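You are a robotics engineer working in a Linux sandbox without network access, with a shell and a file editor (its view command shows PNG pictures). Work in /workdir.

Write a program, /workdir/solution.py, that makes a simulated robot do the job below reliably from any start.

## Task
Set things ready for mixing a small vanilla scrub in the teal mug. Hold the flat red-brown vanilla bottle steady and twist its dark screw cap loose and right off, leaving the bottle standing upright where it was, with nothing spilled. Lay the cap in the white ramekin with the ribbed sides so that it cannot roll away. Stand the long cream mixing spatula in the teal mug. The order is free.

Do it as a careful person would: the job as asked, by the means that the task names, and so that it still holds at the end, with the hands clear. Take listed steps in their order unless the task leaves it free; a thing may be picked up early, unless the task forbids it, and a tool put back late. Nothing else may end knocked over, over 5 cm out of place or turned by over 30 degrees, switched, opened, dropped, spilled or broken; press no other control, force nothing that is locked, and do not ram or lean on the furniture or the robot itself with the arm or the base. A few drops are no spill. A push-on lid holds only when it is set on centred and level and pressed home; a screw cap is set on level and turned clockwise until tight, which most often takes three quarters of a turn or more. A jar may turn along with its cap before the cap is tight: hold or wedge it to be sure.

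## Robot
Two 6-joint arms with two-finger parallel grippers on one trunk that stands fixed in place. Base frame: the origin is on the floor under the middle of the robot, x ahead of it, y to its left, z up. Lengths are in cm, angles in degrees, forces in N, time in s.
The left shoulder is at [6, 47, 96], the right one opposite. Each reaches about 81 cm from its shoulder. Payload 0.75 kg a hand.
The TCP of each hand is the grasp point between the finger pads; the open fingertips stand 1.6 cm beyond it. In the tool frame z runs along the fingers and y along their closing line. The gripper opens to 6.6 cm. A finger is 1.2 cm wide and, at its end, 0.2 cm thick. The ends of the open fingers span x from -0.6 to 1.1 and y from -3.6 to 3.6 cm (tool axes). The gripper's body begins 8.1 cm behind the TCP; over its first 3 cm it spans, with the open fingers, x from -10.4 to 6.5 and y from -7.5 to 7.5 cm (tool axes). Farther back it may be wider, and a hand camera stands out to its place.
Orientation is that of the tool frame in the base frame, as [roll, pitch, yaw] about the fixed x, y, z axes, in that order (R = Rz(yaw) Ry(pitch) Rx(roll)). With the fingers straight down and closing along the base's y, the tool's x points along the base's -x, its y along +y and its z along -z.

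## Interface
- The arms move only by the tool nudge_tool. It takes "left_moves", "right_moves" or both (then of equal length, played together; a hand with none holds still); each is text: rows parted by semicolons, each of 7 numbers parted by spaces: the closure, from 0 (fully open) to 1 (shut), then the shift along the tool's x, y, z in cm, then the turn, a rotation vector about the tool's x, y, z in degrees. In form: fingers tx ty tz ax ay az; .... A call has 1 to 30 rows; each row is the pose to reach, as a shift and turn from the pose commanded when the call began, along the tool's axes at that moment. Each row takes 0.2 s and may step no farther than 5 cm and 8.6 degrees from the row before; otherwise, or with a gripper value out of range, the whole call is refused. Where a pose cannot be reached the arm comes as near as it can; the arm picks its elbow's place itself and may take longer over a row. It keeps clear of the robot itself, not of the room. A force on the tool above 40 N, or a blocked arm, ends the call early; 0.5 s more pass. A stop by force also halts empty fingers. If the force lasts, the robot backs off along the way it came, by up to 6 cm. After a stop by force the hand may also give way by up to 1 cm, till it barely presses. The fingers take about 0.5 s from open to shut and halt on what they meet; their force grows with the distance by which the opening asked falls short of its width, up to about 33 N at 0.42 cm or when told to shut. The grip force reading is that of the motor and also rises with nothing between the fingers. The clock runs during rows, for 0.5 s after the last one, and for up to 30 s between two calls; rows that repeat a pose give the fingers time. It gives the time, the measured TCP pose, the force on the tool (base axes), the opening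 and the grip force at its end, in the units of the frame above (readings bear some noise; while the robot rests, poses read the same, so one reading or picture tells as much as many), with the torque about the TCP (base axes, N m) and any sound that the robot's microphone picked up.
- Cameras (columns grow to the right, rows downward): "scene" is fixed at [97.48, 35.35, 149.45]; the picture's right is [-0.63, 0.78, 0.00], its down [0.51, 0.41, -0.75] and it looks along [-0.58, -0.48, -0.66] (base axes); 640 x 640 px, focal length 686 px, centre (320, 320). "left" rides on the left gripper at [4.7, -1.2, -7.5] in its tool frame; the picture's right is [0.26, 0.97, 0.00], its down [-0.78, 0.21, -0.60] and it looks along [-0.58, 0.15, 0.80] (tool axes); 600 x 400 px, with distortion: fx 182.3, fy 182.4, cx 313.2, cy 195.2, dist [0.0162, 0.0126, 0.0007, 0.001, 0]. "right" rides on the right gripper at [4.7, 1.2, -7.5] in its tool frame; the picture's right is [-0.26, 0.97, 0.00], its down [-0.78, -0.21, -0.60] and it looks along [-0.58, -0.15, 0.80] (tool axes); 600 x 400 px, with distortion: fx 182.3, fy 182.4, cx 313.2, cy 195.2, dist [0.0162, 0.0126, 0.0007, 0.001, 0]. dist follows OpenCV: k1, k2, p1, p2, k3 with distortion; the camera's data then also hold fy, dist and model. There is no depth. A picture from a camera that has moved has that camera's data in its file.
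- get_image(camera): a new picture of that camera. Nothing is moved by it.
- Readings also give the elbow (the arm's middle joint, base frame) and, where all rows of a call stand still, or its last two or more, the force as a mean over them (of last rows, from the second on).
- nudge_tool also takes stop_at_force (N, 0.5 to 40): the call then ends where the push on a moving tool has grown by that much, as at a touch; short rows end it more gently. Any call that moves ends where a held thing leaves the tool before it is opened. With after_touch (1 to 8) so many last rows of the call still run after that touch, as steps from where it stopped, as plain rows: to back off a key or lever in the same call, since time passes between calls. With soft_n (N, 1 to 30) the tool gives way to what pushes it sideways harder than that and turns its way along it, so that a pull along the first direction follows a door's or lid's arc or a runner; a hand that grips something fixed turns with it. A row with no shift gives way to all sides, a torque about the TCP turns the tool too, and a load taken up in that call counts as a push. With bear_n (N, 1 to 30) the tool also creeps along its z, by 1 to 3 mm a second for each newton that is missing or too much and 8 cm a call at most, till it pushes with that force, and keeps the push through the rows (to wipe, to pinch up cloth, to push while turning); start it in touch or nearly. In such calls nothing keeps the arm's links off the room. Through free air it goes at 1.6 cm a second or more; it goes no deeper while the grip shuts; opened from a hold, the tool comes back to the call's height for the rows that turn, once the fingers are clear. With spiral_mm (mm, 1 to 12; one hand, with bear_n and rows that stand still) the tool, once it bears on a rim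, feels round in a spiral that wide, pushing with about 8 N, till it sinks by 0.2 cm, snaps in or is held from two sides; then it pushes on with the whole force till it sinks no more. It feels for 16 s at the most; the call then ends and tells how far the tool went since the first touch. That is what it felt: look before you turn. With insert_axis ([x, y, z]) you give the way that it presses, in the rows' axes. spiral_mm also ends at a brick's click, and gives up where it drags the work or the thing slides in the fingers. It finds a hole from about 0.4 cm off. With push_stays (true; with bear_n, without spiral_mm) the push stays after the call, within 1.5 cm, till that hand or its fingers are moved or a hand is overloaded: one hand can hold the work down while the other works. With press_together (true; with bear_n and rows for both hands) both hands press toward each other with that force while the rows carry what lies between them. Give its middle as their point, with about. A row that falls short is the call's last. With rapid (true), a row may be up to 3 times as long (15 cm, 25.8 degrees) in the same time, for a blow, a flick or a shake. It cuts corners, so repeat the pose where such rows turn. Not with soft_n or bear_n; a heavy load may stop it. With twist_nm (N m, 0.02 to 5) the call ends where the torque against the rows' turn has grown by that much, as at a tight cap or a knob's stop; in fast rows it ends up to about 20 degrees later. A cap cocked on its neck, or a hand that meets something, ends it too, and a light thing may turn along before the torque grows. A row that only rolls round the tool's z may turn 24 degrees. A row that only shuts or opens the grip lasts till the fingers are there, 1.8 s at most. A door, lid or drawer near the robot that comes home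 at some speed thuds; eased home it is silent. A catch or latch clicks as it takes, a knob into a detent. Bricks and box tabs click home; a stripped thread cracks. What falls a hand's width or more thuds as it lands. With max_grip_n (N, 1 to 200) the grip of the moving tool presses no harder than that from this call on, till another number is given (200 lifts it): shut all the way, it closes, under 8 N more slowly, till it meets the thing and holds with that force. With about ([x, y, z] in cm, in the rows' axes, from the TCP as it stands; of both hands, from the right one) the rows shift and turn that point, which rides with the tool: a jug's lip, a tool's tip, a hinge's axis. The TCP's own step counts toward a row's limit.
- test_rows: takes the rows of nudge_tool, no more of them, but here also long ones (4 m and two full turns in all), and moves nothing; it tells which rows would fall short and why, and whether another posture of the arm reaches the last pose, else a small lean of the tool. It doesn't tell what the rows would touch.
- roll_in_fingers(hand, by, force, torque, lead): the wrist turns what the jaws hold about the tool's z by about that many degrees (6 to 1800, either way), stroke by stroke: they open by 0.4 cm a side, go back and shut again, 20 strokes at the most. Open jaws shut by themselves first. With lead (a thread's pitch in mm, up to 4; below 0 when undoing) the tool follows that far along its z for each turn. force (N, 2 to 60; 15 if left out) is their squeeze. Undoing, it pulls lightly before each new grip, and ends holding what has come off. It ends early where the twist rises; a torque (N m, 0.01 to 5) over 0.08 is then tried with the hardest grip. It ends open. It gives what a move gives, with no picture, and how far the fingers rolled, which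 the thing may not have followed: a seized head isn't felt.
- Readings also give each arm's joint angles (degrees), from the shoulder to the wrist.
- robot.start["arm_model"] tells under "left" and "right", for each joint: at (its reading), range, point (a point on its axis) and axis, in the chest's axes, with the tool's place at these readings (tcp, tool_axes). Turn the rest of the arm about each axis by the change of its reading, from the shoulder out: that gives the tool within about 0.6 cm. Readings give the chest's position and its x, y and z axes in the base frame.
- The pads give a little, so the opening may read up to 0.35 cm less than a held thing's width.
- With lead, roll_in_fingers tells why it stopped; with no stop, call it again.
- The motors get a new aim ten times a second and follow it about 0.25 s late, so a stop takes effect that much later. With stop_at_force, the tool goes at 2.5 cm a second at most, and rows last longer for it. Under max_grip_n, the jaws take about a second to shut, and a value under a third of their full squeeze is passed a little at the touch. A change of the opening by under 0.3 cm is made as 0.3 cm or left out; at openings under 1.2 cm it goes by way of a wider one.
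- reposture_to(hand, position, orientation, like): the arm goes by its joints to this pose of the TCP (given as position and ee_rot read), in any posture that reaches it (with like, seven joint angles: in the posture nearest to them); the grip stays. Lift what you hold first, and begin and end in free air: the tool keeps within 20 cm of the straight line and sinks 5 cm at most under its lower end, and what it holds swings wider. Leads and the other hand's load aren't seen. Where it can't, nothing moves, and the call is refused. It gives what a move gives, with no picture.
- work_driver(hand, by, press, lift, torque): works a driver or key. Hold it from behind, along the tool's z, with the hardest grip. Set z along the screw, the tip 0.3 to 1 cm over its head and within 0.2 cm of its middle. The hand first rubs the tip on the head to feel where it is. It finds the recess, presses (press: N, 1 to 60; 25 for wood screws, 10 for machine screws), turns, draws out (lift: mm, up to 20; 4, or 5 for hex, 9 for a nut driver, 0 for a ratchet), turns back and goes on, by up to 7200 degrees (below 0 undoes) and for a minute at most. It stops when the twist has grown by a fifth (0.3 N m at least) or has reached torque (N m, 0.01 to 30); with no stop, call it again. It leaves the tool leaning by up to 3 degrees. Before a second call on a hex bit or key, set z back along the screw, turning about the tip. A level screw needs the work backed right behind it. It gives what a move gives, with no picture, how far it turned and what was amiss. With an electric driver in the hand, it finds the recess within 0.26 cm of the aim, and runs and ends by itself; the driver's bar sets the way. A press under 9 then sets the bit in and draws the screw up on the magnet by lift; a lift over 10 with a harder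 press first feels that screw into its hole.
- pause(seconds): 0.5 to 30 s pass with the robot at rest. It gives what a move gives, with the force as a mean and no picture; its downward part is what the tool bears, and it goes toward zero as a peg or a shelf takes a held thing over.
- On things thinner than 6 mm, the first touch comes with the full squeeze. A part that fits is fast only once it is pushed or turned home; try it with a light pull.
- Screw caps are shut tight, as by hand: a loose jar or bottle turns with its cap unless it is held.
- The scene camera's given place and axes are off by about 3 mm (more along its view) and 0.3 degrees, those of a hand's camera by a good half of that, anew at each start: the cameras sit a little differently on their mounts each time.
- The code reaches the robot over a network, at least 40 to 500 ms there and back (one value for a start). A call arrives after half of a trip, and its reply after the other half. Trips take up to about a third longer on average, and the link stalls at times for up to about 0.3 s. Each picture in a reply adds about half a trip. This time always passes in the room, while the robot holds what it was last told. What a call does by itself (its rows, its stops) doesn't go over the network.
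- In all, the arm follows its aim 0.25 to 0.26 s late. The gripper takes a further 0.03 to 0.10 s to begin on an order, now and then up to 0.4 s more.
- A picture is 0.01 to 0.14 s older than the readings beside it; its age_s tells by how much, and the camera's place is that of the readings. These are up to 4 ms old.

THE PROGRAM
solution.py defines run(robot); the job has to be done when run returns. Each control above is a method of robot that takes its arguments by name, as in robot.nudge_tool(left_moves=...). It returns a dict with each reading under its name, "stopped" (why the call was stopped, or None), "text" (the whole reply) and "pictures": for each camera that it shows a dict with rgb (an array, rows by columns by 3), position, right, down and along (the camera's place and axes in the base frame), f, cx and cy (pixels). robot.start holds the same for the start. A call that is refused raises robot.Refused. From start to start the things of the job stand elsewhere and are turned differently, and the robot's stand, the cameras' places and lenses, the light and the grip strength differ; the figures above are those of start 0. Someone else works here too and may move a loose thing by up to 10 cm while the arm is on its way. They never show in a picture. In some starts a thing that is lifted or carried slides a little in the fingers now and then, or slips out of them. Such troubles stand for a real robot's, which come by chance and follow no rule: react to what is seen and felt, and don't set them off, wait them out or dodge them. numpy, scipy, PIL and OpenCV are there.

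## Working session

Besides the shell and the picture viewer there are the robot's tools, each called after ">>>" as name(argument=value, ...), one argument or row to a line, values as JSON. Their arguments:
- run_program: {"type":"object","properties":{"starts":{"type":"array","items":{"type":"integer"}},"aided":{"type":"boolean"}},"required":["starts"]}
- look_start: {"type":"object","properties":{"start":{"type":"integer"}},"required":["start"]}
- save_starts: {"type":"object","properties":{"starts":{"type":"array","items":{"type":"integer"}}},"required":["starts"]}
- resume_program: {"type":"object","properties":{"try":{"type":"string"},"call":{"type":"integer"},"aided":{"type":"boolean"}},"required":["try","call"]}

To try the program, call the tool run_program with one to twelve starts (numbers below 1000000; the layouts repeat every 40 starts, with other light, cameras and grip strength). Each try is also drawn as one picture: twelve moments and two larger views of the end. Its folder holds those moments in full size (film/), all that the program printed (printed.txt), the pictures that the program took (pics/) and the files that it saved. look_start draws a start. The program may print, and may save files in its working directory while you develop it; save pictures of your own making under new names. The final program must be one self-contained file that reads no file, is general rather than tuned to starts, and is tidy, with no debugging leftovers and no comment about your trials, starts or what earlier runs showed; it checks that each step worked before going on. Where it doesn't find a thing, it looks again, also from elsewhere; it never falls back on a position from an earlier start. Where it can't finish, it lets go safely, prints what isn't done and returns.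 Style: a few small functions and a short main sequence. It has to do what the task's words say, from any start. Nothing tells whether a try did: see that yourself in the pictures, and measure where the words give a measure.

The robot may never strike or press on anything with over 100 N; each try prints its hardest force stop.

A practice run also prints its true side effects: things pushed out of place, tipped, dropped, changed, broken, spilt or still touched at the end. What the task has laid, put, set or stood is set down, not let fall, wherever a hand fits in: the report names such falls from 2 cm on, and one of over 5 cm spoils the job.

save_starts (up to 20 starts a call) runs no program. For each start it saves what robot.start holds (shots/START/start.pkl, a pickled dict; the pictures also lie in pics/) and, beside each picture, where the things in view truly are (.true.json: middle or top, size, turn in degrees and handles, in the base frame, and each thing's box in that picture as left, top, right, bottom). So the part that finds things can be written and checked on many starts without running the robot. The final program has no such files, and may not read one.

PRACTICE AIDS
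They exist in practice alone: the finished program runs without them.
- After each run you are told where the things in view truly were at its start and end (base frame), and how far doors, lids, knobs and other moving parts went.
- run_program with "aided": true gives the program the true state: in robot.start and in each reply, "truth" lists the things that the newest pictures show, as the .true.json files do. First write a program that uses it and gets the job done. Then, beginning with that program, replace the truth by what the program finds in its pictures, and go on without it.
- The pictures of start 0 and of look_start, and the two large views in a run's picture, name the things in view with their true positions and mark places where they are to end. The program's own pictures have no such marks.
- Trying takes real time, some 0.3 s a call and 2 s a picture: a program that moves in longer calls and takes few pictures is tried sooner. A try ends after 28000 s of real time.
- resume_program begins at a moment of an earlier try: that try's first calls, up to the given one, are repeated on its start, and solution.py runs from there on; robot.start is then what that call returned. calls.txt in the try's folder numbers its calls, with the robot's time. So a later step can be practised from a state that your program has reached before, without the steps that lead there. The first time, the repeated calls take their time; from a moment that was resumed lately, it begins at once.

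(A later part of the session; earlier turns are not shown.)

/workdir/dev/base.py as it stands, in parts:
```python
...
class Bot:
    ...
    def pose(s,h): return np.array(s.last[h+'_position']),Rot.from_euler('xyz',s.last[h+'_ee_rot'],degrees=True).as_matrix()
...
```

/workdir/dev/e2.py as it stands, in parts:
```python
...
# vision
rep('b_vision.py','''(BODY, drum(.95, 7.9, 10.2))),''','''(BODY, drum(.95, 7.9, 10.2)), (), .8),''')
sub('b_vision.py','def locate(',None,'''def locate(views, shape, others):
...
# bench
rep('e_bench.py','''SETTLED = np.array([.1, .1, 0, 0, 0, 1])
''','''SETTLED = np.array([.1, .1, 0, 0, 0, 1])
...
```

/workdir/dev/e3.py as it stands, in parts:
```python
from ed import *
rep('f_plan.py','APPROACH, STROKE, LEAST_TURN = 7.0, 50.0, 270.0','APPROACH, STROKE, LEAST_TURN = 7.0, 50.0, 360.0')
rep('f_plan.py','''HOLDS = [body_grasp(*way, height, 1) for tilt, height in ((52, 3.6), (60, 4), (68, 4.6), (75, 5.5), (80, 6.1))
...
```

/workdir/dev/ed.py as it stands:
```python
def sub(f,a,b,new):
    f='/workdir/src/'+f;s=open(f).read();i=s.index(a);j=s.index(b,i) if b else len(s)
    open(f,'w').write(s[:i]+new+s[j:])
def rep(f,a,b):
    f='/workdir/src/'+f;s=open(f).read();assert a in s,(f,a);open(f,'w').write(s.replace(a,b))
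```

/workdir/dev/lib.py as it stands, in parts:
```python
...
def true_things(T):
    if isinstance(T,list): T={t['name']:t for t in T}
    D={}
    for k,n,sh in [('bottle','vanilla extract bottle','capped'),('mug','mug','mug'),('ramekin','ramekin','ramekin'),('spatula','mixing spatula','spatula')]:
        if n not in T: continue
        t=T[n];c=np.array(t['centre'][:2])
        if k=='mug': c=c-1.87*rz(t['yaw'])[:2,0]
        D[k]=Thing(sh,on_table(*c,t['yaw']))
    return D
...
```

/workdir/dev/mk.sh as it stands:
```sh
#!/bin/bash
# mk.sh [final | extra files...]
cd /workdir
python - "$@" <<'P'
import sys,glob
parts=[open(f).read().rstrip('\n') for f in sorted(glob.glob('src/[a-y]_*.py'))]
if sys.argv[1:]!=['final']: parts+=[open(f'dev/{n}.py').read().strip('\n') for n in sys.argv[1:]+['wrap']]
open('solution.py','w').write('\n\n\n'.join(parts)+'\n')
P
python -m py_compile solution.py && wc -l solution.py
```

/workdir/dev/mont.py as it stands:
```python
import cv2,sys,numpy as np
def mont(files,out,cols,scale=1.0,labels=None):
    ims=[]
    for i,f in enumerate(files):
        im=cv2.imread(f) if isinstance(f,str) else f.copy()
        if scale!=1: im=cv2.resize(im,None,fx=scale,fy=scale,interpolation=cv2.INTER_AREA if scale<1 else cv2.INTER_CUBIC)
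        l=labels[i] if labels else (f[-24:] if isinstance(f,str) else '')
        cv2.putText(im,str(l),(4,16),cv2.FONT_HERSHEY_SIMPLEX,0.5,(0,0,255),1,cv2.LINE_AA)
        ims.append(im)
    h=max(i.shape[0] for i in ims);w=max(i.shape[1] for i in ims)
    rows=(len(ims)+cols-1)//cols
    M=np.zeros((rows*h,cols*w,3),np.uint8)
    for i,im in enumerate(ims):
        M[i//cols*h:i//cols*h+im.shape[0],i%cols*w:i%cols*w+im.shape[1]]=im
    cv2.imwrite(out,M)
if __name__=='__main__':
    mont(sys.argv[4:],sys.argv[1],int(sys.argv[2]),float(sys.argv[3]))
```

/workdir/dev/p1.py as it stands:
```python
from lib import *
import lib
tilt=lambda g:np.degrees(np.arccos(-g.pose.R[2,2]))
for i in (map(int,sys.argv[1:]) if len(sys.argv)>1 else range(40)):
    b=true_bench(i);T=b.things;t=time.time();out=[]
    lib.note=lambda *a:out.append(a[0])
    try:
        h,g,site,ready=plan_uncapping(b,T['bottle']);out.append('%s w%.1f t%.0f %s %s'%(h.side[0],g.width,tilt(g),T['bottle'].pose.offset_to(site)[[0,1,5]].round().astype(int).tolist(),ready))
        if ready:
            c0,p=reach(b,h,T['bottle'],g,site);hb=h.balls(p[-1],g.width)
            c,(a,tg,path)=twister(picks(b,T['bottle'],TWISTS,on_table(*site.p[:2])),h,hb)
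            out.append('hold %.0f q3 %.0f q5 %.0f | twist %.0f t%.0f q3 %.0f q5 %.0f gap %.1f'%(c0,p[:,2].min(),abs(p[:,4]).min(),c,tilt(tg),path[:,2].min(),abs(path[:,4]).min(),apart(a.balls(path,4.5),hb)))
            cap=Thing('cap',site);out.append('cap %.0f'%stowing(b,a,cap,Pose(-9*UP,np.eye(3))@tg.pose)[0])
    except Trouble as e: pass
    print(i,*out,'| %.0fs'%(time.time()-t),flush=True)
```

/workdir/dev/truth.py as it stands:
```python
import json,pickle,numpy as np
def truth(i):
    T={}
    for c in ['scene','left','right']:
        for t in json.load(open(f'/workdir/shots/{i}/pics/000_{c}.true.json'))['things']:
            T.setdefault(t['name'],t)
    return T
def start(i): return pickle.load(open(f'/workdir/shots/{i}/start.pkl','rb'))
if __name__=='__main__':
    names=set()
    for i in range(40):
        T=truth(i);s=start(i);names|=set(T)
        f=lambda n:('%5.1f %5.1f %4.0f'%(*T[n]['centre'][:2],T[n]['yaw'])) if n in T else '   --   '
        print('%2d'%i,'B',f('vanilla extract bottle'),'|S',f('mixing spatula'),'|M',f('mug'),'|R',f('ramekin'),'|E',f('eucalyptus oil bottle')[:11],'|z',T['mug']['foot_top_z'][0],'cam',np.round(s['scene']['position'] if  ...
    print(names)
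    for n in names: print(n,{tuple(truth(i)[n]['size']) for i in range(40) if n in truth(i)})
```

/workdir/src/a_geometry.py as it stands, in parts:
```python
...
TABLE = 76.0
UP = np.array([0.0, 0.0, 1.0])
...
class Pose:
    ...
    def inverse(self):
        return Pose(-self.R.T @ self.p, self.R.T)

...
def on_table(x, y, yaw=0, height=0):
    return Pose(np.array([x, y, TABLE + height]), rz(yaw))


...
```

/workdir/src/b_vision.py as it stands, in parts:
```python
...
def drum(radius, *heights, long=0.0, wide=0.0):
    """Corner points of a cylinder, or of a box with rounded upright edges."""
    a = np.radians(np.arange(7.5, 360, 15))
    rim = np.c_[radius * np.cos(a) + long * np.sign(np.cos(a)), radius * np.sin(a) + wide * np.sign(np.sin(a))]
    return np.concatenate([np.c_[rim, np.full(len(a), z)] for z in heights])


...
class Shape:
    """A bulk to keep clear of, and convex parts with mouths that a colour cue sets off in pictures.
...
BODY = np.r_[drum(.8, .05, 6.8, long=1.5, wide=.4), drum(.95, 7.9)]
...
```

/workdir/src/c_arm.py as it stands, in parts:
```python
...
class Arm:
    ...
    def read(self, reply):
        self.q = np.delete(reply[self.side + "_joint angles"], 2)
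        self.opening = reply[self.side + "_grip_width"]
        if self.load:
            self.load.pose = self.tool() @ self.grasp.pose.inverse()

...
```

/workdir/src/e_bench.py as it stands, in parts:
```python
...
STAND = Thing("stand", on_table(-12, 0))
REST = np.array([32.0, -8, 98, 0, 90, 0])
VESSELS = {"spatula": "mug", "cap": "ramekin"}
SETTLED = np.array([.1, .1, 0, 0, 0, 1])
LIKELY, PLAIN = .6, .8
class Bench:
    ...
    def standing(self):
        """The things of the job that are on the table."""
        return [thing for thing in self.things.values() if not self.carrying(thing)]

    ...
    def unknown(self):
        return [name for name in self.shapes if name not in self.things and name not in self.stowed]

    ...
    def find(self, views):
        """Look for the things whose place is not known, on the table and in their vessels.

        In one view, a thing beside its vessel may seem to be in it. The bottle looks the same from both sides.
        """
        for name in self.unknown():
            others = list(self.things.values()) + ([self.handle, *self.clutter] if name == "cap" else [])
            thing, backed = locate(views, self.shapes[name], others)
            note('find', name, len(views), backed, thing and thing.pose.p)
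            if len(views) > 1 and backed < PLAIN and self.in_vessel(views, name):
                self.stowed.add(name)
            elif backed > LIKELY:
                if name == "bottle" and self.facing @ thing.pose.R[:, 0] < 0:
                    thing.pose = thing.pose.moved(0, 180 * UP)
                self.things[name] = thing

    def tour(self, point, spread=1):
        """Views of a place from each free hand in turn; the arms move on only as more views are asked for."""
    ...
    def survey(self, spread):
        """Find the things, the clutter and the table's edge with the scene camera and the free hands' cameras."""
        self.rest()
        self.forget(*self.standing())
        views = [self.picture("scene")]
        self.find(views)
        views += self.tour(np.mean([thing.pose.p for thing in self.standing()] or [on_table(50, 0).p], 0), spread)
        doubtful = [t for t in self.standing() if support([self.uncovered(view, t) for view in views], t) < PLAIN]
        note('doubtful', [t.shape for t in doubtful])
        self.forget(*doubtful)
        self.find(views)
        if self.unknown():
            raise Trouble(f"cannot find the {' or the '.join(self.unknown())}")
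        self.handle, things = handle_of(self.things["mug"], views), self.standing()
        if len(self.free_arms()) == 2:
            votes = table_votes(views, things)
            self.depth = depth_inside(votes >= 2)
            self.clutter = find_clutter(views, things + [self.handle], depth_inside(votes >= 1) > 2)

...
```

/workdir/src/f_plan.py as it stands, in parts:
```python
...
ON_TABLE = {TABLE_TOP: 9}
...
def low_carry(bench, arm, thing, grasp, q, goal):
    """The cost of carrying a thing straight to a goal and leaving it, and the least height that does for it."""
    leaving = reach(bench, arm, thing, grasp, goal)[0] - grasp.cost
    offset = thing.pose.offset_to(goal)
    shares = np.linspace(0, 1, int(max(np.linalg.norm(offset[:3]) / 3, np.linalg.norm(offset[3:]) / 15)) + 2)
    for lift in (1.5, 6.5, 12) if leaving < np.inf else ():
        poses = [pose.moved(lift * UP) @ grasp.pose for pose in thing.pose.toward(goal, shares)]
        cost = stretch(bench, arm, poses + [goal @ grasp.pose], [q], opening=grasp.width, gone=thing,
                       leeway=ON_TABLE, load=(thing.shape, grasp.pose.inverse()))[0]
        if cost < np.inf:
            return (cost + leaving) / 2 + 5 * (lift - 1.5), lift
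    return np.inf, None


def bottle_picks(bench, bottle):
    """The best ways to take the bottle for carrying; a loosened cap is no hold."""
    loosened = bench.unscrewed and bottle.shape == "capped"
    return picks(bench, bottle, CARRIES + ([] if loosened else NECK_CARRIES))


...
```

```bash
cd /workdir/dev && cat > m1.py <<'E'
from lib import *
M=[]
for i in range(40):
    T=true_things(truth(i));P=np.array([t.pose.p[:2] for t in T.values()]);M.append(P.mean(0))
    print(i,P.mean(0).round(),*[(k[:3],t.pose.p[:2].round().tolist()) for k,t in T.items()])
M=np.array(M);print(M.mean(0),M.min(0),M.max(0))
E
python m1.py; cat ../runs/030_start102/notes.txt | head -40
```

```text
0 [51.  1.] ('bot', [51.0, -4.0]) ('mug', [66.0, -20.0]) ('ram', [39.0, 10.0]) ('spa', [49.0, 18.0])
1 [45.  6.] ('bot', [45.0, 3.0]) ('mug', [52.0, -10.0]) ('ram', [34.0, 13.0]) ('spa', [48.0, 18.0])
2 [45.  8.] ('bot', [51.0, 8.0]) ('mug', [50.0, -7.0]) ('ram', [30.0, 13.0]) ('spa', [51.0, 19.0])
3 [48.  9.] ('bot', [44.0, 10.0]) ('mug', [60.0, -7.0]) ('ram', [32.0, 16.0]) ('spa', [58.0, 17.0])
4 [52.  9.] ('bot', [59.0, 14.0]) ('mug', [62.0, -9.0]) ('ram', [38.0, 7.0]) ('spa', [49.0, 23.0])
5 [48.  0.] ('bot', [57.0, 10.0]) ('mug', [57.0, -22.0]) ('ram', [33.0, 5.0]) ('spa', [46.0, 8.0])
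6 [44.  3.] ('bot', [40.0, 0.0]) ('mug', [46.0, -10.0]) ('ram', [40.0, 15.0]) ('spa', [49.0, 5.0])
7 [48.  2.] ('bot', [45.0, 6.0]) ('mug', [58.0, -10.0]) ('ram', [35.0, -0.0]) ('spa', [52.0, 14.0])
8 [39.  1.] ('bot', [44.0, -1.0]) ('mug', [42.0, -12.0]) ('ram', [28.0, 6.0]) ('spa', [42.0, 12.0])
9 [52.  2.] ('bot', [57.0, 7.0]) ('mug', [54.0, -17.0]) ('ram', [43.0, 2.0]) ('spa', [52.0, 17.0])
10 [ 45. -26.] ('bot', [47.0, -27.0]) ('mug', [45.0, -43.0]) ('ram', [34.0, -15.0]) ('spa', [54.0, -20.0])
11 [39. 10.] ('bot', [46.0, 9.0]) ('mug', [36.0, -5.0]) ('ram', [26.0, 20.0]) ('spa', [49.0, 15.0])
12 [57. -6.] ('bot', [61.0, -3.0]) ('mug', [73.0, -19.0]) ('ram', [46.0, -8.0]) ('spa', [50.0, 6.0])
13 [45.  2.] ('bot', [44.0, -3.0]) ('mug', [56.0, -5.0]) ('ram', [33.0, 6.0]) ('spa', [46.0, 8.0])
14 [46.  4.] ('bot', [42.0, 4.0]) ('mug', [58.0, -12.0]) ('ram', [33.0, 13.0]) ('spa', [51.0, 10.0])
15 [50.  3.] ('bot', [52.0, 3.0]) ('mug', [58.0, -16.0]) ('ram', [38.0, 12.0]) ('spa', [51.0, 13.0])
16 [40. -1.] ('bot', [47.0, 5.0]) ('mug', [32.0, -16.0]) ('ram', [33.0, 10.0]) ('spa', [46.0, -1.0])
17 [47. -2.] ('bot', [43.0, -2.0]) ('mug', [60.0, -19.0]) ('ram', [35.0, 6.0]) ('spa', [51.0, 7.0])
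18 [42.  7.] ('bot', [37.0, 1.0]) ('mug', [60.0, -3.0]) ('ram', [30.0, 9.0]) ('spa', [43.0, 19.0])
19 [48.  7.] ('bot', [56.0, 11.0]) ('mug', [58.0, -12.0]) ('ram', [34.0, 9.0]) ('spa', [45.0, 21.0])
20 [47. 18.] ('bot', [48.0, 13.0]) ('mug', [65.0, 11.0]) ('ram', [33.0, 19.0]) ('spa', [43.0, 31.0])
21 [44.  4.] ('bot', [53.0, 6.0]) ('mug', [50.0, -13.0]) ('ram', [30.0, 5.0]) ('spa', [43.0, 16.0])
22 [55.  2.] ('bot', [62.0, 5.0]) ('mug', [68.0, -8.0]) ('ram', [40.0, -1.0]) ('spa', [50.0, 12.0])
23 [48. -1.] ('bot', [44.0, -5.0]) ('mug', [63.0, -12.0]) ('ram', [35.0, 3.0]) ('spa', [52.0, 10.0])
24 [49.  5.] ('bot', [46.0, -2.0]) ('mug', [59.0, -11.0]) ('ram', [39.0, 17.0]) ('spa', [52.0, 17.0])
25 [49. -2.] ('bot', [48.0, 4.0]) ('mug', [50.0, -17.0]) ('ram', [38.0, -1.0]) ('spa', [60.0, 5.0])
26 [49.  4.] ('bot', [56.0, 3.0]) ('mug', [64.0, -10.0]) ('ram', [36.0, 6.0]) ('spa', [42.0, 18.0])
27 [45.  5.] ('bot', [57.0, 9.0]) ('mug', [40.0, -7.0]) ('ram', [32.0, 3.0]) ('spa', [52.0, 17.0])
28 [50. -1.] ('bot', [52.0, -2.0]) ('mug', [50.0, -15.0]) ('ram', [38.0, 2.0]) ('spa', [59.0, 10.0])
29 [56. -6.] ('bot', [48.0, -6.0]) ('mug', [75.0, -19.0]) ('ram', [40.0, -1.0]) ('spa', [60.0, 4.0])
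30 [33.  2.] ('bot', [34.0, 5.0]) ('mug', [32.0, -7.0]) ('ram', [25.0, 9.0]) ('spa', [42.0, 1.0])
31 [50.  0.] ('bot', [52.0, -3.0]) ('mug', [62.0, -18.0]) ('ram', [36.0, 9.0]) ('spa', [53.0, 12.0])
32 [54. -2.] ('bot', [49.0, -3.0]) ('mug', [69.0, -23.0]) ('ram', [41.0, 7.0]) ('spa', [59.0, 10.0])
33 [47.  3.] ('bot', [46.0, 16.0]) ('mug', [55.0, -13.0]) ('ram', [33.0, 2.0]) ('spa', [56.0, 8.0])
34 [50.  2.] ('bot', [52.0, 5.0]) ('mug', [61.0, -16.0]) ('ram', [36.0, 1.0]) ('spa', [52.0, 17.0])
35 [49.  3.] ('bot', [59.0, 3.0]) ('mug', [51.0, -16.0]) ('ram', [36.0, 15.0]) ('spa', [51.0, 9.0])
36 [38.  9.] ('bot', [44.0, 3.0]) ('mug', [35.0, -6.0]) ('ram', [31.0, 20.0]) ('spa', [44.0, 18.0])
37 [47. 19.] ('bot', [43.0, 14.0]) ('mug', [65.0, 13.0]) ('ram', [32.0, 19.0]) ('spa', [47.0, 30.0])
38 [47.  3.] ('bot', [42.0, 9.0]) ('mug', [57.0, -12.0]) ('ram', [36.0, -1.0]) ('spa', [52.0, 17.0])
39 [50.  8.] ('bot', [52.0, 11.0]) ('mug', [53.0, -11.0]) ('ram', [33.0, 14.0]) ('spa', [63.0, 19.0])
[47.29  2.85] [ 33.18 -26.31] [57.44 18.92]
[2] swing left [ 0.2 -0.4  0.1 -0.1 -0.2  0.2]
[4] swing right [-0.1 -0.1  0.  -0.2  0.1  0. ]
[5] find mug 1 1.079874655118459 [67.88 -8.31 76.  ]
[5] find bottle 1 1.0148452616743844 [62.47  5.2  76.  ]
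[5] find ramekin 1 0.6473873696115092 [79.76 17.98 76.  ]
[5] find spatula 1 0.666297562600495 [79.3  46.41 76.  ]
[7] swing left [-0.33  0.52 -0.75  0.1   0.23 -0.5 ]
[8] look left [-1.24  0.17 -0.02  3.92  0.82 -0.04  0.44  0.28  0.05 -0.29  0.36 -0.17] None
[10] swing left [-0.12  0.07 -0.04  0.02 -0.48 -0.04]
[11] look left [-1.15  0.16 -0.03  3.86  0.83  0.02  0.51  0.26  0.09 -0.19  0.29 -0.23] None
[13] swing left [ 0.11 -0.23  0.62 -0.27 -0.19  0.32]
[14] look left [-1.44  0.12 -0.01  4.29  1.   -0.26  0.69  0.3  -0.01 -0.23  0.43 -0.14] None
[17] swing left [ 0.2 -0.9 -0.1  0.  -0.1  0.1]
[19] swing right [ 0.02  0.23 -0.52  0.1   0.55  0.  ]
[20] look right [-0.75 -0.07 -0.08  2.91 -0.08  0.77  0.23 -0.16  0.02  0.17  0.21  0.16] None
[22] swing right [-0.15  0.16  0.01  0.37 -0.32 -0.39]
[23] look right [-1.06 -0.06 -0.14  3.53  0.01  0.31  0.25 -0.3   0.02  0.08  0.4   0.17] None
[25] swing right [ 0.02  0.31 -0.2  -0.35  0.33  0.12]
[26] look right [-0.98 -0.07 -0.18  3.45  0.09  0.55  0.31 -0.18  0.03  0.05  0.38 -0.16] None
[29] swing right [ 0.  -1.2  0.  -0.1  0.  -0.2]
[29] doubtful ['ramekin', 'spatula']
[29] find ramekin 9 0.9498401128814012 [39.81 -0.73 76.  ]
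[29] find spatula 9 1.0872431040447021 [50.04 12.21 76.  ]
[29] plan_uncapping inf None
[29] TROUBLE no way to hold the bottle and turn its cap
[32] find mug 1 1.0807083825447497 [67.9  -8.31 76.  ]
[32] find bottle 1 1.0169027100887758 [62.48  5.21 76.  ]
[32] find ramekin 1 0.6414042893977094 [79.77 17.97 76.  ]
[32] find spatula 1 0.5294308615019595 [79.06 46.33 76.  ]
[34] swing left [ 0.    0.14 -0.06 -0.01  0.24  0.09]
[35] look left [-1.5   0.08  0.    4.37  1.02 -0.32  0.79  0.35 -0.01 -0.38  0.72 -0.06] None
[37] swing left [-0.02 -0.01  0.17 -0.03 -0.28 -0.41]
[38] look left [-1.53  0.05  0.04  4.39  0.93 -0.36  0.67  0.36  0.06 -0.21  0.58 -0.2 ] None
[40] swing left [-0.02  0.26 -0.28 -0.2   0.1   0.13]
[41] look left [-1.73  0.04  0.08  4.49  0.9  -0.33  0.83  0.36 -0.16 -0.73  0.88 -0.51] None
[44] swing left [-0.1 -0.9 -0.2  0.   0.1 -0.2]
[46] swing right [ 0.03 -0.06  0.05  0.19  0.38 -0.33]
[47] look right [-1.07  0.02 -0.29  3.59  0.07  0.42  0.29 -0.04  0.04 -0.09  0.55 -0.08] None
[49] swing right [ 0.05  0.28 -0.17 -0.3  -0.15  0.04]
[50] look right [-1.26  0.03 -0.33  3.9   0.15  0.06  0.33 -0.    0.04 -0.42  0.51 -0.34] None
```

```bash
cd /workdir/dev && cp -r ../src ../src_bak30 && cat > e1.py <<'E'
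from ed import *
import glob
for f in glob.glob('/workdir/src/*.py'):
    s=open(f).read();open(f,'w').write(s.replace('"capped"','"capped bottle"'))
rep('b_vision.py','''    "capped bottle": Shape((1.2, 0, 1.25, 10.5, False), "dark", (BODY, drum(.95, 7.9, 9), drum(1.17, 9.05, 10.42))),
''','''    "capped bottle": Shape((1.2, 0, 1.25, 10.5, False), "dark",
                           (BODY, drum(.95, 7.9, 9), drum(1.17, 9.05, 10.42))),
''')
rep('e_bench.py','''            elif backed > LIKELY:
''','''            elif backed > (LIKELY if len(views) > 1 else PLAIN):
''')
rep('e_bench.py','''        views += self.tour(np.mean([thing.pose.p for thing in self.standing()] or [on_table(50, 0).p], 0), spread)
''','''        places = [thing.pose.p for thing in self.standing()] + [AHEAD for _ in self.unknown()]
        views += self.tour(np.mean(places, 0), spread)
''')
rep('e_bench.py','''REST = np.array([32.0, -8, 98, 0, 90, 0])
''','''AHEAD = np.array([48, 0, TABLE])
REST = np.array([32.0, -8, 98, 0, 90, 0])
''')
rep('f_plan.py','''    """The cost of carrying a thing straight to a goal and leaving it, and the least height that does for it."""
    leaving''','''    """The cost of carrying a thing straight to a goal and leaving it, and the least height that does for it.

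    The way has to be clear even if the thing sinks a little in the fingers.
    """
    sunken = thing.shape, grasp.pose.inverse() @ Pose(-1.7 * UP, np.eye(3))
    leaving''')
rep('f_plan.py','for lift in (1.5, 6.5, 12) if','for lift in (1.5, 3.5, 8, 13.5) if')
rep('f_plan.py','''                       leeway=ON_TABLE, load=(thing.shape, grasp.pose.inverse()))[0]
''','''                       leeway=ON_TABLE, load=sunken)[0]
''')
E
python e1.py && sed -i "s/'vanilla extract bottle','capped')/'vanilla extract bottle','capped bottle')/" lib.py && echo "SHAPES['capped']=SHAPES['capped bottle']" >> lib.py
(python p1.py $(seq 0 2 39) > p1a.txt &  python p1.py $(seq 1 2 39) > p1b.txt; wait); sort -n p1a.txt p1b.txt
```

```text
0 plan_uncapping 59.6 l w4.6 t60 [0, 0, 0] True hold 15 q3 63 q5 39 | twist 36 t48 q3 42 q5 19 gap 1.2 cap 46 | 0s
1 plan_uncapping 89.4 l w2.5 t52 [-1, -1, -30] True hold 3 q3 69 q5 61 | twist 20 t20 q3 44 q5 57 gap 1.0 cap 40 | 7s
2 plan_uncapping 119.0 l w4.6 t25 [-4, 3, 0] False | 22s
3 plan_uncapping 35.9 r w4.6 t60 [0, 0, 0] True hold 15 q3 60 q5 40 | twist 15 t20 q3 65 q5 46 gap 1.2 cap 17 | 1s
4 plan_uncapping 143.0 l w4.6 t25 [-9, -6, 0] False | 16s
5 plan_uncapping 153.1 l w2.2 t25 [-4, 1, 0] False | 32s
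6 plan_uncapping 110.4 l w4.6 t68 [-2, -1, -30] True hold 19 q3 100 q5 47 | twist 19 t35 q3 60 q5 31 gap 1.2 cap inf | 39s
7 plan_uncapping 117.0 l w2.5 t25 [2, 2, 0] False | 21s
8 plan_uncapping 111.8 l w2.5 t52 [0, 0, 0] True hold 79 q3 86 q5 34 | twist 23 t20 q3 44 q5 52 gap 0.9 cap 18 | 13s
9 plan_uncapping 177.6 l w2.5 t50 [-19, 4, 30] False | 62s
10 plan_uncapping 157.7 r w2.5 t0 [-3, 14, 0] False | 38s
11 plan_uncapping 126.1 l w4.6 t60 [-5, -7, -30] True hold 15 q3 95 q5 44 | twist 23 t20 q3 44 q5 53 gap 1.2 cap inf | 28s
12 plan_uncapping 183.8 r w2.2 t45 [-20, 5, 0] False | 32s
13 plan_uncapping 58.8 r w4.6 t68 [0, 0, 0] True hold 20 q3 103 q5 43 | twist 31 t48 q3 43 q5 20 gap 1.1 cap 27 | 1s
14 plan_uncapping 20.6 r w2.5 t60 [0, 0, 0] True hold 3 q3 91 q5 30 | twist 13 t20 q3 57 q5 48 gap 1.3 cap 18 | 1s
15 plan_uncapping 75.0 r w4.6 t80 [0, 0, 0] True hold 26 q3 80 q5 40 | twist 32 t20 q3 38 q5 61 gap 0.8 cap 17 | 1s
16 plan_uncapping 63.0 r w4.6 t68 [0, 0, 0] True hold 38 q3 80 q5 34 | twist 19 t35 q3 46 q5 34 gap 1.1 cap 23 | 1s
17 plan_uncapping 38.5 r w2.5 t52 [0, 0, 0] True hold 13 q3 42 q5 81 | twist 18 t20 q3 54 q5 54 gap 1.0 cap 17 | 1s
18 plan_uncapping 36.5 r w4.6 t60 [0, 0, 0] True hold 15 q3 94 q5 46 | twist 16 t20 q3 64 q5 46 gap 1.2 cap 17 | 1s
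19 plan_uncapping 136.2 l w4.6 t25 [-3, 0, 0] False | 23s
20 plan_uncapping 23.5 r w2.5 t60 [0, 0, 0] True hold 6 q3 52 q5 27 | twist 13 t20 q3 56 q5 49 gap 1.4 cap 18 | 1s
21 plan_uncapping 145.3 l w4.6 t25 [-12, -4, 0] False | 28s
22 plan_uncapping 182.9 l w2.2 t45 [-12, -3, 30] False | 11s
23 plan_uncapping 94.7 r w4.6 t60 [0, 0, 0] True hold 15 q3 111 q5 29 | twist 73 t48 q3 31 q5 20 gap 1.2 cap 26 | 9s
24 plan_uncapping 95.4 l w2.5 t52 [1, 1, -30] True hold 1 q3 61 q5 56 | twist 24 t20 q3 44 q5 56 gap 0.9 cap inf | 20s
25 plan_uncapping 122.2 l w2.5 t52 [2, -8, 0] True hold 3 q3 59 q5 43 | twist 30 t35 q3 40 q5 32 gap 0.8 cap 22 | 20s
26 plan_uncapping 132.6 l w2.5 t50 [-6, -7, 0] False | 25s
27 plan_uncapping 169.6 l w2.5 t25 [-13, -7, -60] False | 23s
28 plan_uncapping 146.2 l w4.6 t60 [-2, -2, -30] True hold 22 q3 55 q5 49 | twist 21 t20 q3 42 q5 55 gap 1.1 cap 22 | 8s
29 plan_uncapping 162.0 l w2.2 t45 [2, 8, -30] False | 12s
30 plan_uncapping 24.5 l w2.5 t60 [0, 0, 0] True hold 8 q3 72 q5 79 | twist 12 t20 q3 64 q5 50 gap 1.5 cap 22 | 1s
31 plan_uncapping 91.5 l w4.6 t68 [0, 0, 0] True hold 26 q3 82 q5 26 | twist 60 t48 q3 33 q5 19 gap 1.3 cap 32 | 6s
32 plan_uncapping 100.9 r w4.6 t60 [-2, 2, 0] True hold 17 q3 53 q5 70 | twist 19 t20 q3 44 q5 59 gap 1.1 cap 17 | 11s
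33 plan_uncapping 33.9 r w2.5 t75 [0, 0, 0] True hold 21 q3 58 q5 25 | twist 9 t0 q3 67 q5 70 gap 1.5 cap 12 | 1s
34 plan_uncapping 65.8 r w4.6 t80 [0, 0, 0] True hold 26 q3 71 q5 42 | twist 23 t20 q3 49 q5 57 gap 0.9 cap 17 | 0s
35 plan_uncapping 152.6 l w2.5 t50 [-12, -7, 0] False | 75s
36 plan_uncapping 88.8 l w2.5 t52 [-3, -1, 0] True hold 1 q3 99 q5 33 | twist 25 t20 q3 44 q5 53 gap 0.9 cap inf | 6s
37 plan_uncapping 45.4 r w4.6 t75 [0, 0, 0] True hold 23 q3 73 q5 26 | twist 15 t0 q3 71 q5 68 gap 1.1 cap 12 | 1s
38 plan_uncapping 111.9 l w4.6 t60 [-7, -1, -30] True hold 15 q3 109 q5 54 | twist 16 t20 q3 47 q5 57 gap 1.2 cap 17 | 18s
39 plan_uncapping 124.1 l w2.5 t25 [-4, 3, -30] False | 39s
```

```bash
cd /workdir && grep -n "AHEAD\|sunken\|else PLAIN" src/*.py && bash dev/mk.sh && grep -n "LEAST_TURN =" solution.py; grep -c early solution.py; ls runs | tail -5
```

```text
src/e_bench.py:5:AHEAD = np.array([48, 0, TABLE])
src/e_bench.py:123:            elif backed > (LIKELY if len(views) > 1 else PLAIN):
src/e_bench.py:143:        places = [thing.pose.p for thing in self.standing()] + [AHEAD for _ in self.unknown()]
src/f_plan.py:160:    sunken = thing.shape, grasp.pose.inverse() @ Pose(-1.7 * UP, np.eye(3))
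src/f_plan.py:167:                       leeway=ON_TABLE, load=sunken)[0]
1790 solution.py
1009:APPROACH, STROKE, LEAST_TURN = 7.0, 50.0, 360.0
3
029_start92
030_start102
030_start104
030_start129
030_start89
```

```bash
cd /workdir && grep -n early solution.py
```

```text
31:    """A move ended early."""
740:    """For each pose of some parts: how many pixels of their shadow are cream, less those that clearly are not."""
749:    """The new pose of the held spatula, if it has clearly swung about the fingertips or slid through them."""
```

>>> run_program(
  starts=[129,102,90,91,93,94,95,96,97],
  aided=true,
)

```text
start 129: the program ran to its end; ended at 363 s after 206 calls; force stops 0; side effects: none; picture: runs/031_start129/film.png
truly, at the start (base frame, cm): vanilla extract bottle middle [57.1, 7.0, 81.1], turned -9.0 degrees; vanilla cap middle [57.1, 7.0, 85.8], turned -9.0 degrees; table ramekin top [42.8, 1.5, 76.8], turned 105.0 degrees; mixing spatula middle [52.1, 16.8, 76.2], turned 45.0 degrees; mug middle [52.5, -16.7, 80.7], turned 180.0 degrees; lid middle [48.8, 24.0, 83.4], turned -25.0 degrees; ramekin middle [42.8, 1.5, 78.3], turned 105.0 degrees; eucalyptus oil bottle middle [48.8, 24.0, 80.0], turned -25.0 degrees; gift jar lid middle [60.5, 18.0, 81.1], turned -45.0 degrees; gift jar lid middle [57.6, 31.5, 81.1], turned -5.0 degrees; small gift jar middle [60.5, 18.0, 78.8], turned -45.0 degrees; small gift jar middle [57.6, 31.5, 78.8], turned -5.0 degrees; lid middle [71.8, 13.1, 83.4], turned -60.0 degrees
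truly, at the end (base frame, cm): vanilla extract bottle middle [56.9, 6.9, 81.1], turned -9.0 degrees; vanilla cap middle [43.2, 1.0, 77.5], turned -60.0 degrees; table ramekin top [42.8, 1.5, 76.8], turned 105.0 degrees; mixing spatula middle [53.4, -14.9, 83.8], turned -63.0 degrees; mug middle [52.5, -16.7, 80.7], turned 180.0 degrees; lid middle [48.8, 24.0, 83.4], turned -25.0 degrees; eucalyptus oil bottle middle [48.8, 24.0, 80.0], turned -25.0 degrees; gift jar lid middle [57.6, 31.5, 81.1], turned -5.0 degrees; small gift jar middle [57.6, 31.5, 78.8], turned -5.0 degrees; gift jar lid middle [60.5, 18.0, 81.1], turned -45.0 degrees; small gift jar middle [60.5, 18.0, 78.8], turned -45.0 degrees; ramekin middle [42.8, 1.5, 78.3], turned 105.0 degrees; dial middle [67.2, 42.4, 80.8], turned to 0.0 degrees (shut 0.0, open 355.0)
truly, parts that move: dial turns from 0 (shut) to 355 (open) degrees: 0 at the start, 0 to 0 on the way, 0 at the end
Done.

start 102: the program ran to its end; ended at 420 s after 239 calls; force stops 0; side effects: none; picture: runs/031_start102/film.png
truly, at the start (base frame, cm): vanilla extract bottle middle [62.3, 5.0, 81.1], turned -110.0 degrees; vanilla cap middle [62.3, 5.0, 85.8], turned -110.0 degrees; table ramekin top [39.7, -0.8, 76.8], turned 64.0 degrees; mixing spatula middle [49.9, 12.0, 76.2], turned 131.0 degrees; mug middle [67.0, -6.7, 80.7], turned 111.0 degrees; lid middle [55.9, 17.0, 83.4], turned -25.0 degrees; ramekin middle [39.7, -0.8, 78.3], turned 64.0 degrees; eucalyptus oil bottle middle [55.9, 17.0, 80.0], turned -25.0 degrees; gift jar lid middle [64.7, 24.4, 81.1], turned -5.0 degrees; gift jar lid middle [67.5, 11.0, 81.1], turned -45.0 degrees; small gift jar middle [64.7, 24.4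, 78.8], turned -5.0 degrees; small gift jar middle [67.5, 11.0, 78.8], turned -45.0 degrees
truly, at the end (base frame, cm): vanilla extract bottle middle [62.0, 5.1, 81.1], turned -111.0 degrees; vanilla cap middle [40.2, -1.8, 77.5], turned -74.0 degrees; table ramekin top [39.7, -0.8, 76.8], turned 64.0 degrees; mixing spatula middle [65.7, -8.2, 83.9], turned -5.0 degrees; mug middle [67.0, -6.7, 80.7], turned 111.0 degrees; lid middle [55.9, 17.0, 83.4], turned -25.0 degrees; eucalyptus oil bottle middle [55.9, 17.0, 80.0], turned -25.0 degrees; gift jar lid middle [64.7, 24.4, 81.1], turned -5.0 degrees; ramekin middle [39.7, -0.8, 78.3], turned 64.0 degrees; small gift jar middle [64.7, 24.4, 78.8], turned -5.0 degrees
truly, parts that move: dial turns from 0 (shut) to 355 (open) degrees: 0 at the start, 0 to 0 on the way, 0 at the end
Done.

start 90: the program ran to its end; ended at 348 s after 197 calls; force stops 0; side effects: none; picture: runs/031_start90/film.png
truly, at the start (base frame, cm): vanilla extract bottle middle [46.8, -27.0, 81.1], turned 90.0 degrees; vanilla cap middle [46.8, -27.0, 85.8], turned 90.0 degrees; table ramekin top [34.2, -15.2, 76.8], turned -156.0 degrees; mixing spatula middle [53.7, -20.0, 76.2], turned 0.0 degrees; mug middle [46.5, -42.0, 80.7], turned 34.0 degrees; lid middle [65.0, -36.5, 83.4], turned -105.0 degrees; lid middle [68.5, -43.5, 83.4], turned -80.0 degrees; gift jar lid middle [60.5, -25.0, 81.1], turned -90.0 degrees; tea tree oil bottle middle [65.0, -36.5, 80.0], turned -105.0 degrees; lavender oil bottle middle [68.5, -43.5, 80.0], turned -80.0 degrees; metal screw band middle [63.5, -60.2, 76.8], turned -60.0 degrees; ramekin middle [34.2, -15.2, 78.3], turned -156.0 degrees; small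 gift jar middle [60.5, -25.0, 78.8], turned -90.0 degrees; flat metal lid middle [63.5, -60.2, 76.1], turned -76.0 degrees
truly, at the end (base frame, cm): vanilla extract bottle middle [46.8, -26.9, 81.1], turned 90.0 degrees; vanilla cap middle [34.0, -15.8, 77.5], turned 143.0 degrees; table ramekin top [34.2, -15.2, 76.8], turned -156.0 degrees; mixing spatula middle [46.8, -43.9, 83.9], turned 152.0 degrees; mug middle [46.5, -42.0, 80.7], turned 34.0 degrees; ramekin middle [34.2, -15.2, 78.3], turned -156.0 degrees; lid middle [56.5, -12.5, 83.4], turned -70.0 degrees; gift jar lid middle [60.5, -25.0, 81.1], turned -90.0 degrees; lid middle [65.0, -36.5, 83.4], turned -105.0 degrees; small gift jar middle [60.5, -25.0, 78.8], turned -90.0 degrees; eucalyptus oil bottle middle [56.5, -12.5, 80.0], turned -70.0 degrees; tea tree oil bottle middle [65.0, -36.5, 80.0], turned -105.0 degrees; lid middle [68.5, -43.5, 83.4], turned -80.0 degrees
truly, parts that move: dial turns from 0 (shut) to 355 (open) degrees: 0 at the start, 0 to 0 on the way, 0 at the end
Done.

start 91: the program ran to its end; ended at 335 s after 198 calls; force stops 0; side effects: none; picture: runs/031_start91/film.png
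truly, at the start (base frame, cm): vanilla extract bottle middle [46.1, 9.4, 81.1], turned -151.0 degrees; vanilla cap middle [46.1, 9.4, 85.8], turned -151.0 degrees; table ramekin top [25.9, 19.7, 76.8], turned -132.0 degrees; mixing spatula middle [48.7, 15.0, 76.2], turned 0.0 degrees; mug middle [37.7, -5.0, 80.7], turned 9.0 degrees; lid middle [51.5, 22.5, 83.4], turned -70.0 degrees; eucalyptus oil bottle middle [51.5, 22.5, 80.0], turned -70.0 degrees; ramekin middle [25.9, 19.7, 78.3], turned -132.0 degrees; gift jar lid middle [55.5, 10.0, 81.1], turned -90.0 degrees; gift jar lid middle [63.0, 21.5, 81.1], turned -50.0 degrees; small gift jar middle [55.5, 10.0, 78.8], turned -90.0 degrees; small gift jar middle [63.0, 21.5, 78.8], turned -50.0 degrees; lid middle [60.0, -1.5, 83.4], turned -105.0 degrees; tea tree oil bottle middle [60.0, -1.5, 80.0], turned -105.0 degrees; lid middle [63.5, -8.5, 83.4], turned -80.0 degrees; lavender oil bottle middle [63.5, -8.5, 80.0], turned -80.0 degrees
truly, at the end (base frame, cm): vanilla extract bottle middle [46.3, 9.4, 81.1], turned -151.0 degrees; vanilla cap middle [26.5, 20.0, 77.5], turned -136.0 degrees; table ramekin top [25.9, 19.7, 76.8], turned -132.0 degrees; mixing spatula middle [37.5, -6.4, 83.9], turned 142.0 degrees; mug middle [37.7, -5.0, 80.7], turned 9.0 degrees; lid middle [51.5, 22.5, 83.4], turned -70.0 degrees; ramekin middle [25.9, 19.7, 78.3], turned -132.0 degrees; eucalyptus oil bottle middle [51.5, 22.5, 80.0], turned -70.0 degrees; gift jar lid middle [55.5, 10.0, 81.1], turned -90.0 degrees; honey bottle middle [61.6, -35.9, 78.8], turned -66.0 degrees; gift jar lid middle [63.0, 21.5, 81.1], turned -50.0 degrees; metal screw band middle [58.5, -25.1, 76.8], turned -60.0 degrees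; flat metal lid middle [58.5, -25.2, 76.1], turned -76.0 degrees; quilted glass jar middle [61.1, -44.9, 81.1], turned -90.0 degrees; small gift jar middle [55.5, 10.0, 78.8], turned -90.0 degrees; small gift jar middle [63.0, 21.5, 78.8], turned -50.0 degrees
Done.

start 93: the program ran to its end; ended at 346 s after 230 calls; force stops 0; side effects: none; picture: runs/031_start93/film.png
truly, at the start (base frame, cm): vanilla extract bottle middle [43.7, -2.7, 81.1], turned -63.0 degrees; vanilla cap middle [43.7, -2.7, 85.8], turned -63.0 degrees; table ramekin top [33.0, 5.9, 76.8], turned -162.0 degrees; mixing spatula middle [46.2, 8.1, 76.2], turned 142.0 degrees; mug middle [57.8, -4.8, 80.7], turned 8.0 degrees; ramekin middle [33.0, 5.9, 78.3], turned -162.0 degrees; lid middle [48.8, 24.0, 83.4], turned -25.0 degrees; eucalyptus oil bottle middle [48.8, 24.0, 80.0], turned -25.0 degrees; gift jar lid middle [60.5, 18.0, 81.1], turned -45.0 degrees; small gift jar middle [60.5, 18.0, 78.8], turned -45.0 degrees; gift jar lid middle [57.6, 31.5, 81.1], turned -5.0 degrees; small gift jar middle [57.6, 31.5, 78.8], turned -5.0 degrees; lid middle [71.8, 13.1, 83.4], turned -60.0 degrees
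truly, at the end (base frame, cm): vanilla extract bottle middle [43.9, -1.9, 81.1], turned -62.0 degrees; vanilla cap middle [31.8, 6.6, 77.5], turned 4.0 degrees; table ramekin top [33.0, 5.8, 76.8], turned -162.0 degrees; mixing spatula middle [56.5, -6.9, 83.9], turned 100.0 degrees; mug middle [57.8, -4.8, 80.7], turned 8.0 degrees; lid middle [48.8, 24.0, 83.4], turned -25.0 degrees; eucalyptus oil bottle middle [48.8, 24.0, 80.0], turned -25.0 degrees; gift jar lid middle [57.6, 31.5, 81.1], turned -5.0 degrees; small gift jar middle [57.6, 31.5, 78.8], turned -5.0 degrees; ramekin middle [33.0, 5.8, 78.3], turned -162.0 degrees; gift jar lid middle [60.5, 18.0, 81.1], turned -45.0 degrees; small gift jar middle [60.5, 18.0, 78.8], turned -45.0 degrees
truly, parts that move: dial turns from 0 (shut) to 355 (open) degrees: 0 at the start, 0 to 0 on the way, 0 at the end
Trouble: the spatula is no longer where it was
Done.

start 94: the program ran to its end; ended at 349 s after 228 calls; force stops 0; side effects: none; picture: runs/031_start94/film.png
truly, at the start (base frame, cm): vanilla extract bottle middle [42.2, 4.2, 81.1], turned -103.0 degrees; vanilla cap middle [42.2, 4.2, 85.8], turned -103.0 degrees; table ramekin top [33.1, 12.7, 76.8], turned 33.0 degrees; mixing spatula middle [51.0, 10.1, 76.2], turned 119.0 degrees; mug middle [58.8, -13.8, 80.7], turned -59.0 degrees; lid middle [48.8, 24.0, 83.4], turned -25.0 degrees; ramekin middle [33.1, 12.7, 78.3], turned 33.0 degrees; eucalyptus oil bottle middle [48.8, 24.0, 80.0], turned -25.0 degrees; gift jar lid middle [60.5, 18.0, 81.1], turned -45.0 degrees; gift jar lid middle [57.6, 31.5, 81.1], turned -5.0 degrees; small gift jar middle [60.5, 18.0, 78.8], turned -45.0 degrees; small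 gift jar middle [57.6, 31.5, 78.8], turned -5.0 degrees
truly, at the end (base frame, cm): vanilla extract bottle middle [42.3, 4.7, 81.1], turned -102.0 degrees; vanilla cap middle [32.9, 13.7, 77.5], turned -79.0 degrees; table ramekin top [33.1, 12.7, 76.8], turned 33.0 degrees; mixing spatula middle [59.6, -11.4, 83.9], turned -147.0 degrees; mug middle [58.8, -13.8, 80.7], turned -59.0 degrees; lid middle [48.8, 24.0, 83.4], turned -25.0 degrees; eucalyptus oil bottle middle [48.8, 24.0, 80.0], turned -25.0 degrees; ramekin middle [33.1, 12.7, 78.3], turned 33.0 degrees; gift jar lid middle [57.6, 31.5, 81.1], turned -5.0 degrees; small gift jar middle [57.6, 31.5, 78.8], turned -5.0 degrees; gift jar lid middle [60.5, 18.0, 81.1], turned -45.0 degrees; small gift jar middle [60.5, 18.0, 78.8], turned -45.0 degrees
truly, parts that move: dial turns from 0 (shut) to 355 (open) degrees: 0 at the start, 0 to 0 on the way, 0 at the end
Trouble: the right arm was stopped: stopped in row 11 (right hand): the held thing left the tool; the commanded pose is now the measured one
Done.

start 95: the program ran to its end; ended at 320 s after 182 calls; force stops 1, the hardest at 46 N; side effects: none; picture: runs/031_start95/film.png
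truly, at the start (base frame, cm): vanilla extract bottle middle [52.3, 3.3, 81.1], turned -31.0 degrees; vanilla cap middle [52.3, 3.3, 85.8], turned -31.0 degrees; table ramekin top [37.7, 11.8, 76.8], turned -96.0 degrees; mixing spatula middle [51.1, 13.2, 76.2], turned -51.0 degrees; mug middle [56.0, -16.0, 80.7], turned -165.0 degrees; ramekin middle [37.7, 11.8, 78.3], turned -96.0 degrees; lid middle [48.8, 24.0, 83.4], turned -25.0 degrees; eucalyptus oil bottle middle [48.8, 24.0, 80.0], turned -25.0 degrees; gift jar lid middle [60.5, 18.0, 81.1], turned -45.0 degrees; gift jar lid middle [57.6, 31.5, 81.1], turned -5.0 degrees; small gift jar middle [60.5, 18.0, 78.8], turned -45.0 degrees; small gift jar middle [57.6, 31.5, 78.8], turned -5.0 degrees; lid middle [71.8, 13.1, 83.4], turned -60.0 degrees
truly, at the end (base frame, cm): vanilla extract bottle middle [52.7, 3.6, 81.1], turned -29.0 degrees; vanilla cap middle [37.7, 12.1, 77.5], turned 39.0 degrees; table ramekin top [37.7, 11.8, 76.8], turned -96.0 degrees; mixing spatula middle [56.3, -14.1, 83.9], turned -42.0 degrees; mug middle [56.0, -16.0, 80.7], turned -164.0 degrees; lid middle [48.8, 24.0, 83.4], turned -25.0 degrees; eucalyptus oil bottle middle [48.8, 24.0, 80.0], turned -25.0 degrees; ramekin middle [37.7, 11.8, 78.3], turned -96.0 degrees; gift jar lid middle [60.5, 18.0, 81.1], turned -45.0 degrees; small gift jar middle [60.5, 18.0, 78.8], turned -45.0 degrees
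truly, parts that move: dial turns from 0 (shut) to 355 (open) degrees: 0 at the start, 0 to 0 on the way, 0 at the end
Done.

start 96: the program ran to its end; ended at 307 s after 200 calls; force stops 0; side effects: none; picture: runs/031_start96/film.png
truly, at the start (base frame, cm): vanilla extract bottle middle [47.1, 5.2, 81.1], turned -61.0 degrees; vanilla cap middle [47.1, 5.2, 85.8], turned -61.0 degrees; table ramekin top [33.2, 9.8, 76.8], turned 71.0 degrees; mixing spatula middle [46.5, -1.4, 76.2], turned -11.0 degrees; mug middle [34.0, -15.7, 80.7], turned 6.0 degrees; ramekin middle [33.2, 9.8, 78.3], turned 71.0 degrees; gift jar lid middle [60.5, -5.0, 81.1], turned -90.0 degrees; lid middle [56.5, 7.5, 83.4], turned -70.0 degrees; lid middle [65.0, -16.5, 83.4], turned -105.0 degrees; small gift jar middle [60.5, -5.0, 78.8], turned -90.0 degrees; tea tree oil bottle middle [65.0, -16.5, 80.0], turned -105.0 degrees; eucalyptus oil bottle middle [56.5, 7.5, 80.0], turned -70.0 degrees; lid middle [68.5, -23.5, 83.4], turned -80.0 degrees; lavender oil bottle middle [68.5, -23.5, 80.0], turned -80.0 degrees
truly, at the end (base frame, cm): vanilla extract bottle middle [47.4, 5.5, 81.1], turned -61.0 degrees; vanilla cap middle [33.5, 10.6, 77.5], turned -42.0 degrees; table ramekin top [33.2, 9.8, 76.8], turned 71.0 degrees; mixing spatula middle [30.2, -16.0, 83.9], turned 2.0 degrees; mug middle [34.0, -15.7, 80.7], turned 6.0 degrees; ramekin middle [33.2, 9.8, 78.3], turned 71.0 degrees; lid middle [56.5, 7.5, 83.4], turned -70.0 degrees; lid middle [65.0, -16.5, 83.4], turned -105.0 degrees; lid middle [68.5, -23.5, 83.4], turned -80.0 degrees; metal screw band middle [63.5, -40.1, 76.8], turned -60.0 degrees; eucalyptus oil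 bottle middle [56.5, 7.5, 80.0], turned -70.0 degrees; tea tree oil bottle middle [65.0, -16.5, 80.0], turned -105.0 degrees; flat metal lid middle [63.5, -40.2, 76.1], turned -76.0 degrees; gift jar lid middle [60.5, -5.0, 81.1], turned -90.0 degrees; lavender oil bottle middle [68.5, -23.5, 80.0], turned -80.0 degrees
truly, parts that move: dial turns from 0 (shut) to 355 (open) degrees: 0 at the start, 0 to 0 on the way, 0 at the end
Trouble: the spatula is no longer where it was
Done.

start 97: the program ran to its end; ended at 412 s after 211 calls; force stops 0; side effects: none; picture: runs/031_start97/film.png
truly, at the start (base frame, cm): vanilla extract bottle middle [43.1, -1.6, 81.1], turned 129.0 degrees; vanilla cap middle [43.1, -1.6, 85.8], turned 129.0 degrees; table ramekin top [34.9, 6.2, 76.8], turned 127.0 degrees; mixing spatula middle [50.9, 7.2, 76.2], turned 54.0 degrees; mug middle [61.5, -19.6, 80.7], turned -4.0 degrees; ramekin middle [34.9, 6.2, 78.3], turned 127.0 degrees; lid middle [48.8, 24.0, 83.4], turned -25.0 degrees; eucalyptus oil bottle middle [48.8, 24.0, 80.0], turned -25.0 degrees; gift jar lid middle [60.5, 18.0, 81.1], turned -45.0 degrees; small gift jar middle [60.5, 18.0, 78.8], turned -45.0 degrees; gift jar lid middle [57.6, 31.5, 81.1], turned -5.0 degrees; small gift jar middle [57.6, 31.5, 78.8], turned -5.0 degrees; lid middle [71.8, 13.1, 83.4], turned -60.0 degrees
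truly, at the end (base frame, cm): vanilla extract bottle middle [43.3, -1.0, 81.1], turned 130.0 degrees; vanilla cap middle [34.5, 5.7, 77.5], turned -72.0 degrees; table ramekin top [34.9, 6.2, 76.8], turned 127.0 degrees; mixing spatula middle [57.8, -18.9, 83.8], turned -16.0 degrees; mug middle [61.5, -19.6, 80.7], turned -4.0 degrees; lid middle [48.8, 24.0, 83.4], turned -25.0 degrees; eucalyptus oil bottle middle [48.8, 24.0, 80.0], turned -25.0 degrees; gift jar lid middle [57.6, 31.5, 81.1], turned -5.0 degrees; ramekin middle [34.9, 6.2, 78.3], turned 127.0 degrees; small gift jar middle [57.6, 31.5, 78.8], turned -5.0 degrees; gift jar lid middle [60.5, 18.0, 81.1], turned -45.0 degrees; small gift jar middle [60.5, 18.0, 78.8], turned -45.0 degrees
truly, parts that move: dial turns from 0 (shut) to 355 (open) degrees: 0 at the start, 0 to 0 on the way, 0 at the end
Trouble: the spatula is no longer where it was
Done.
```

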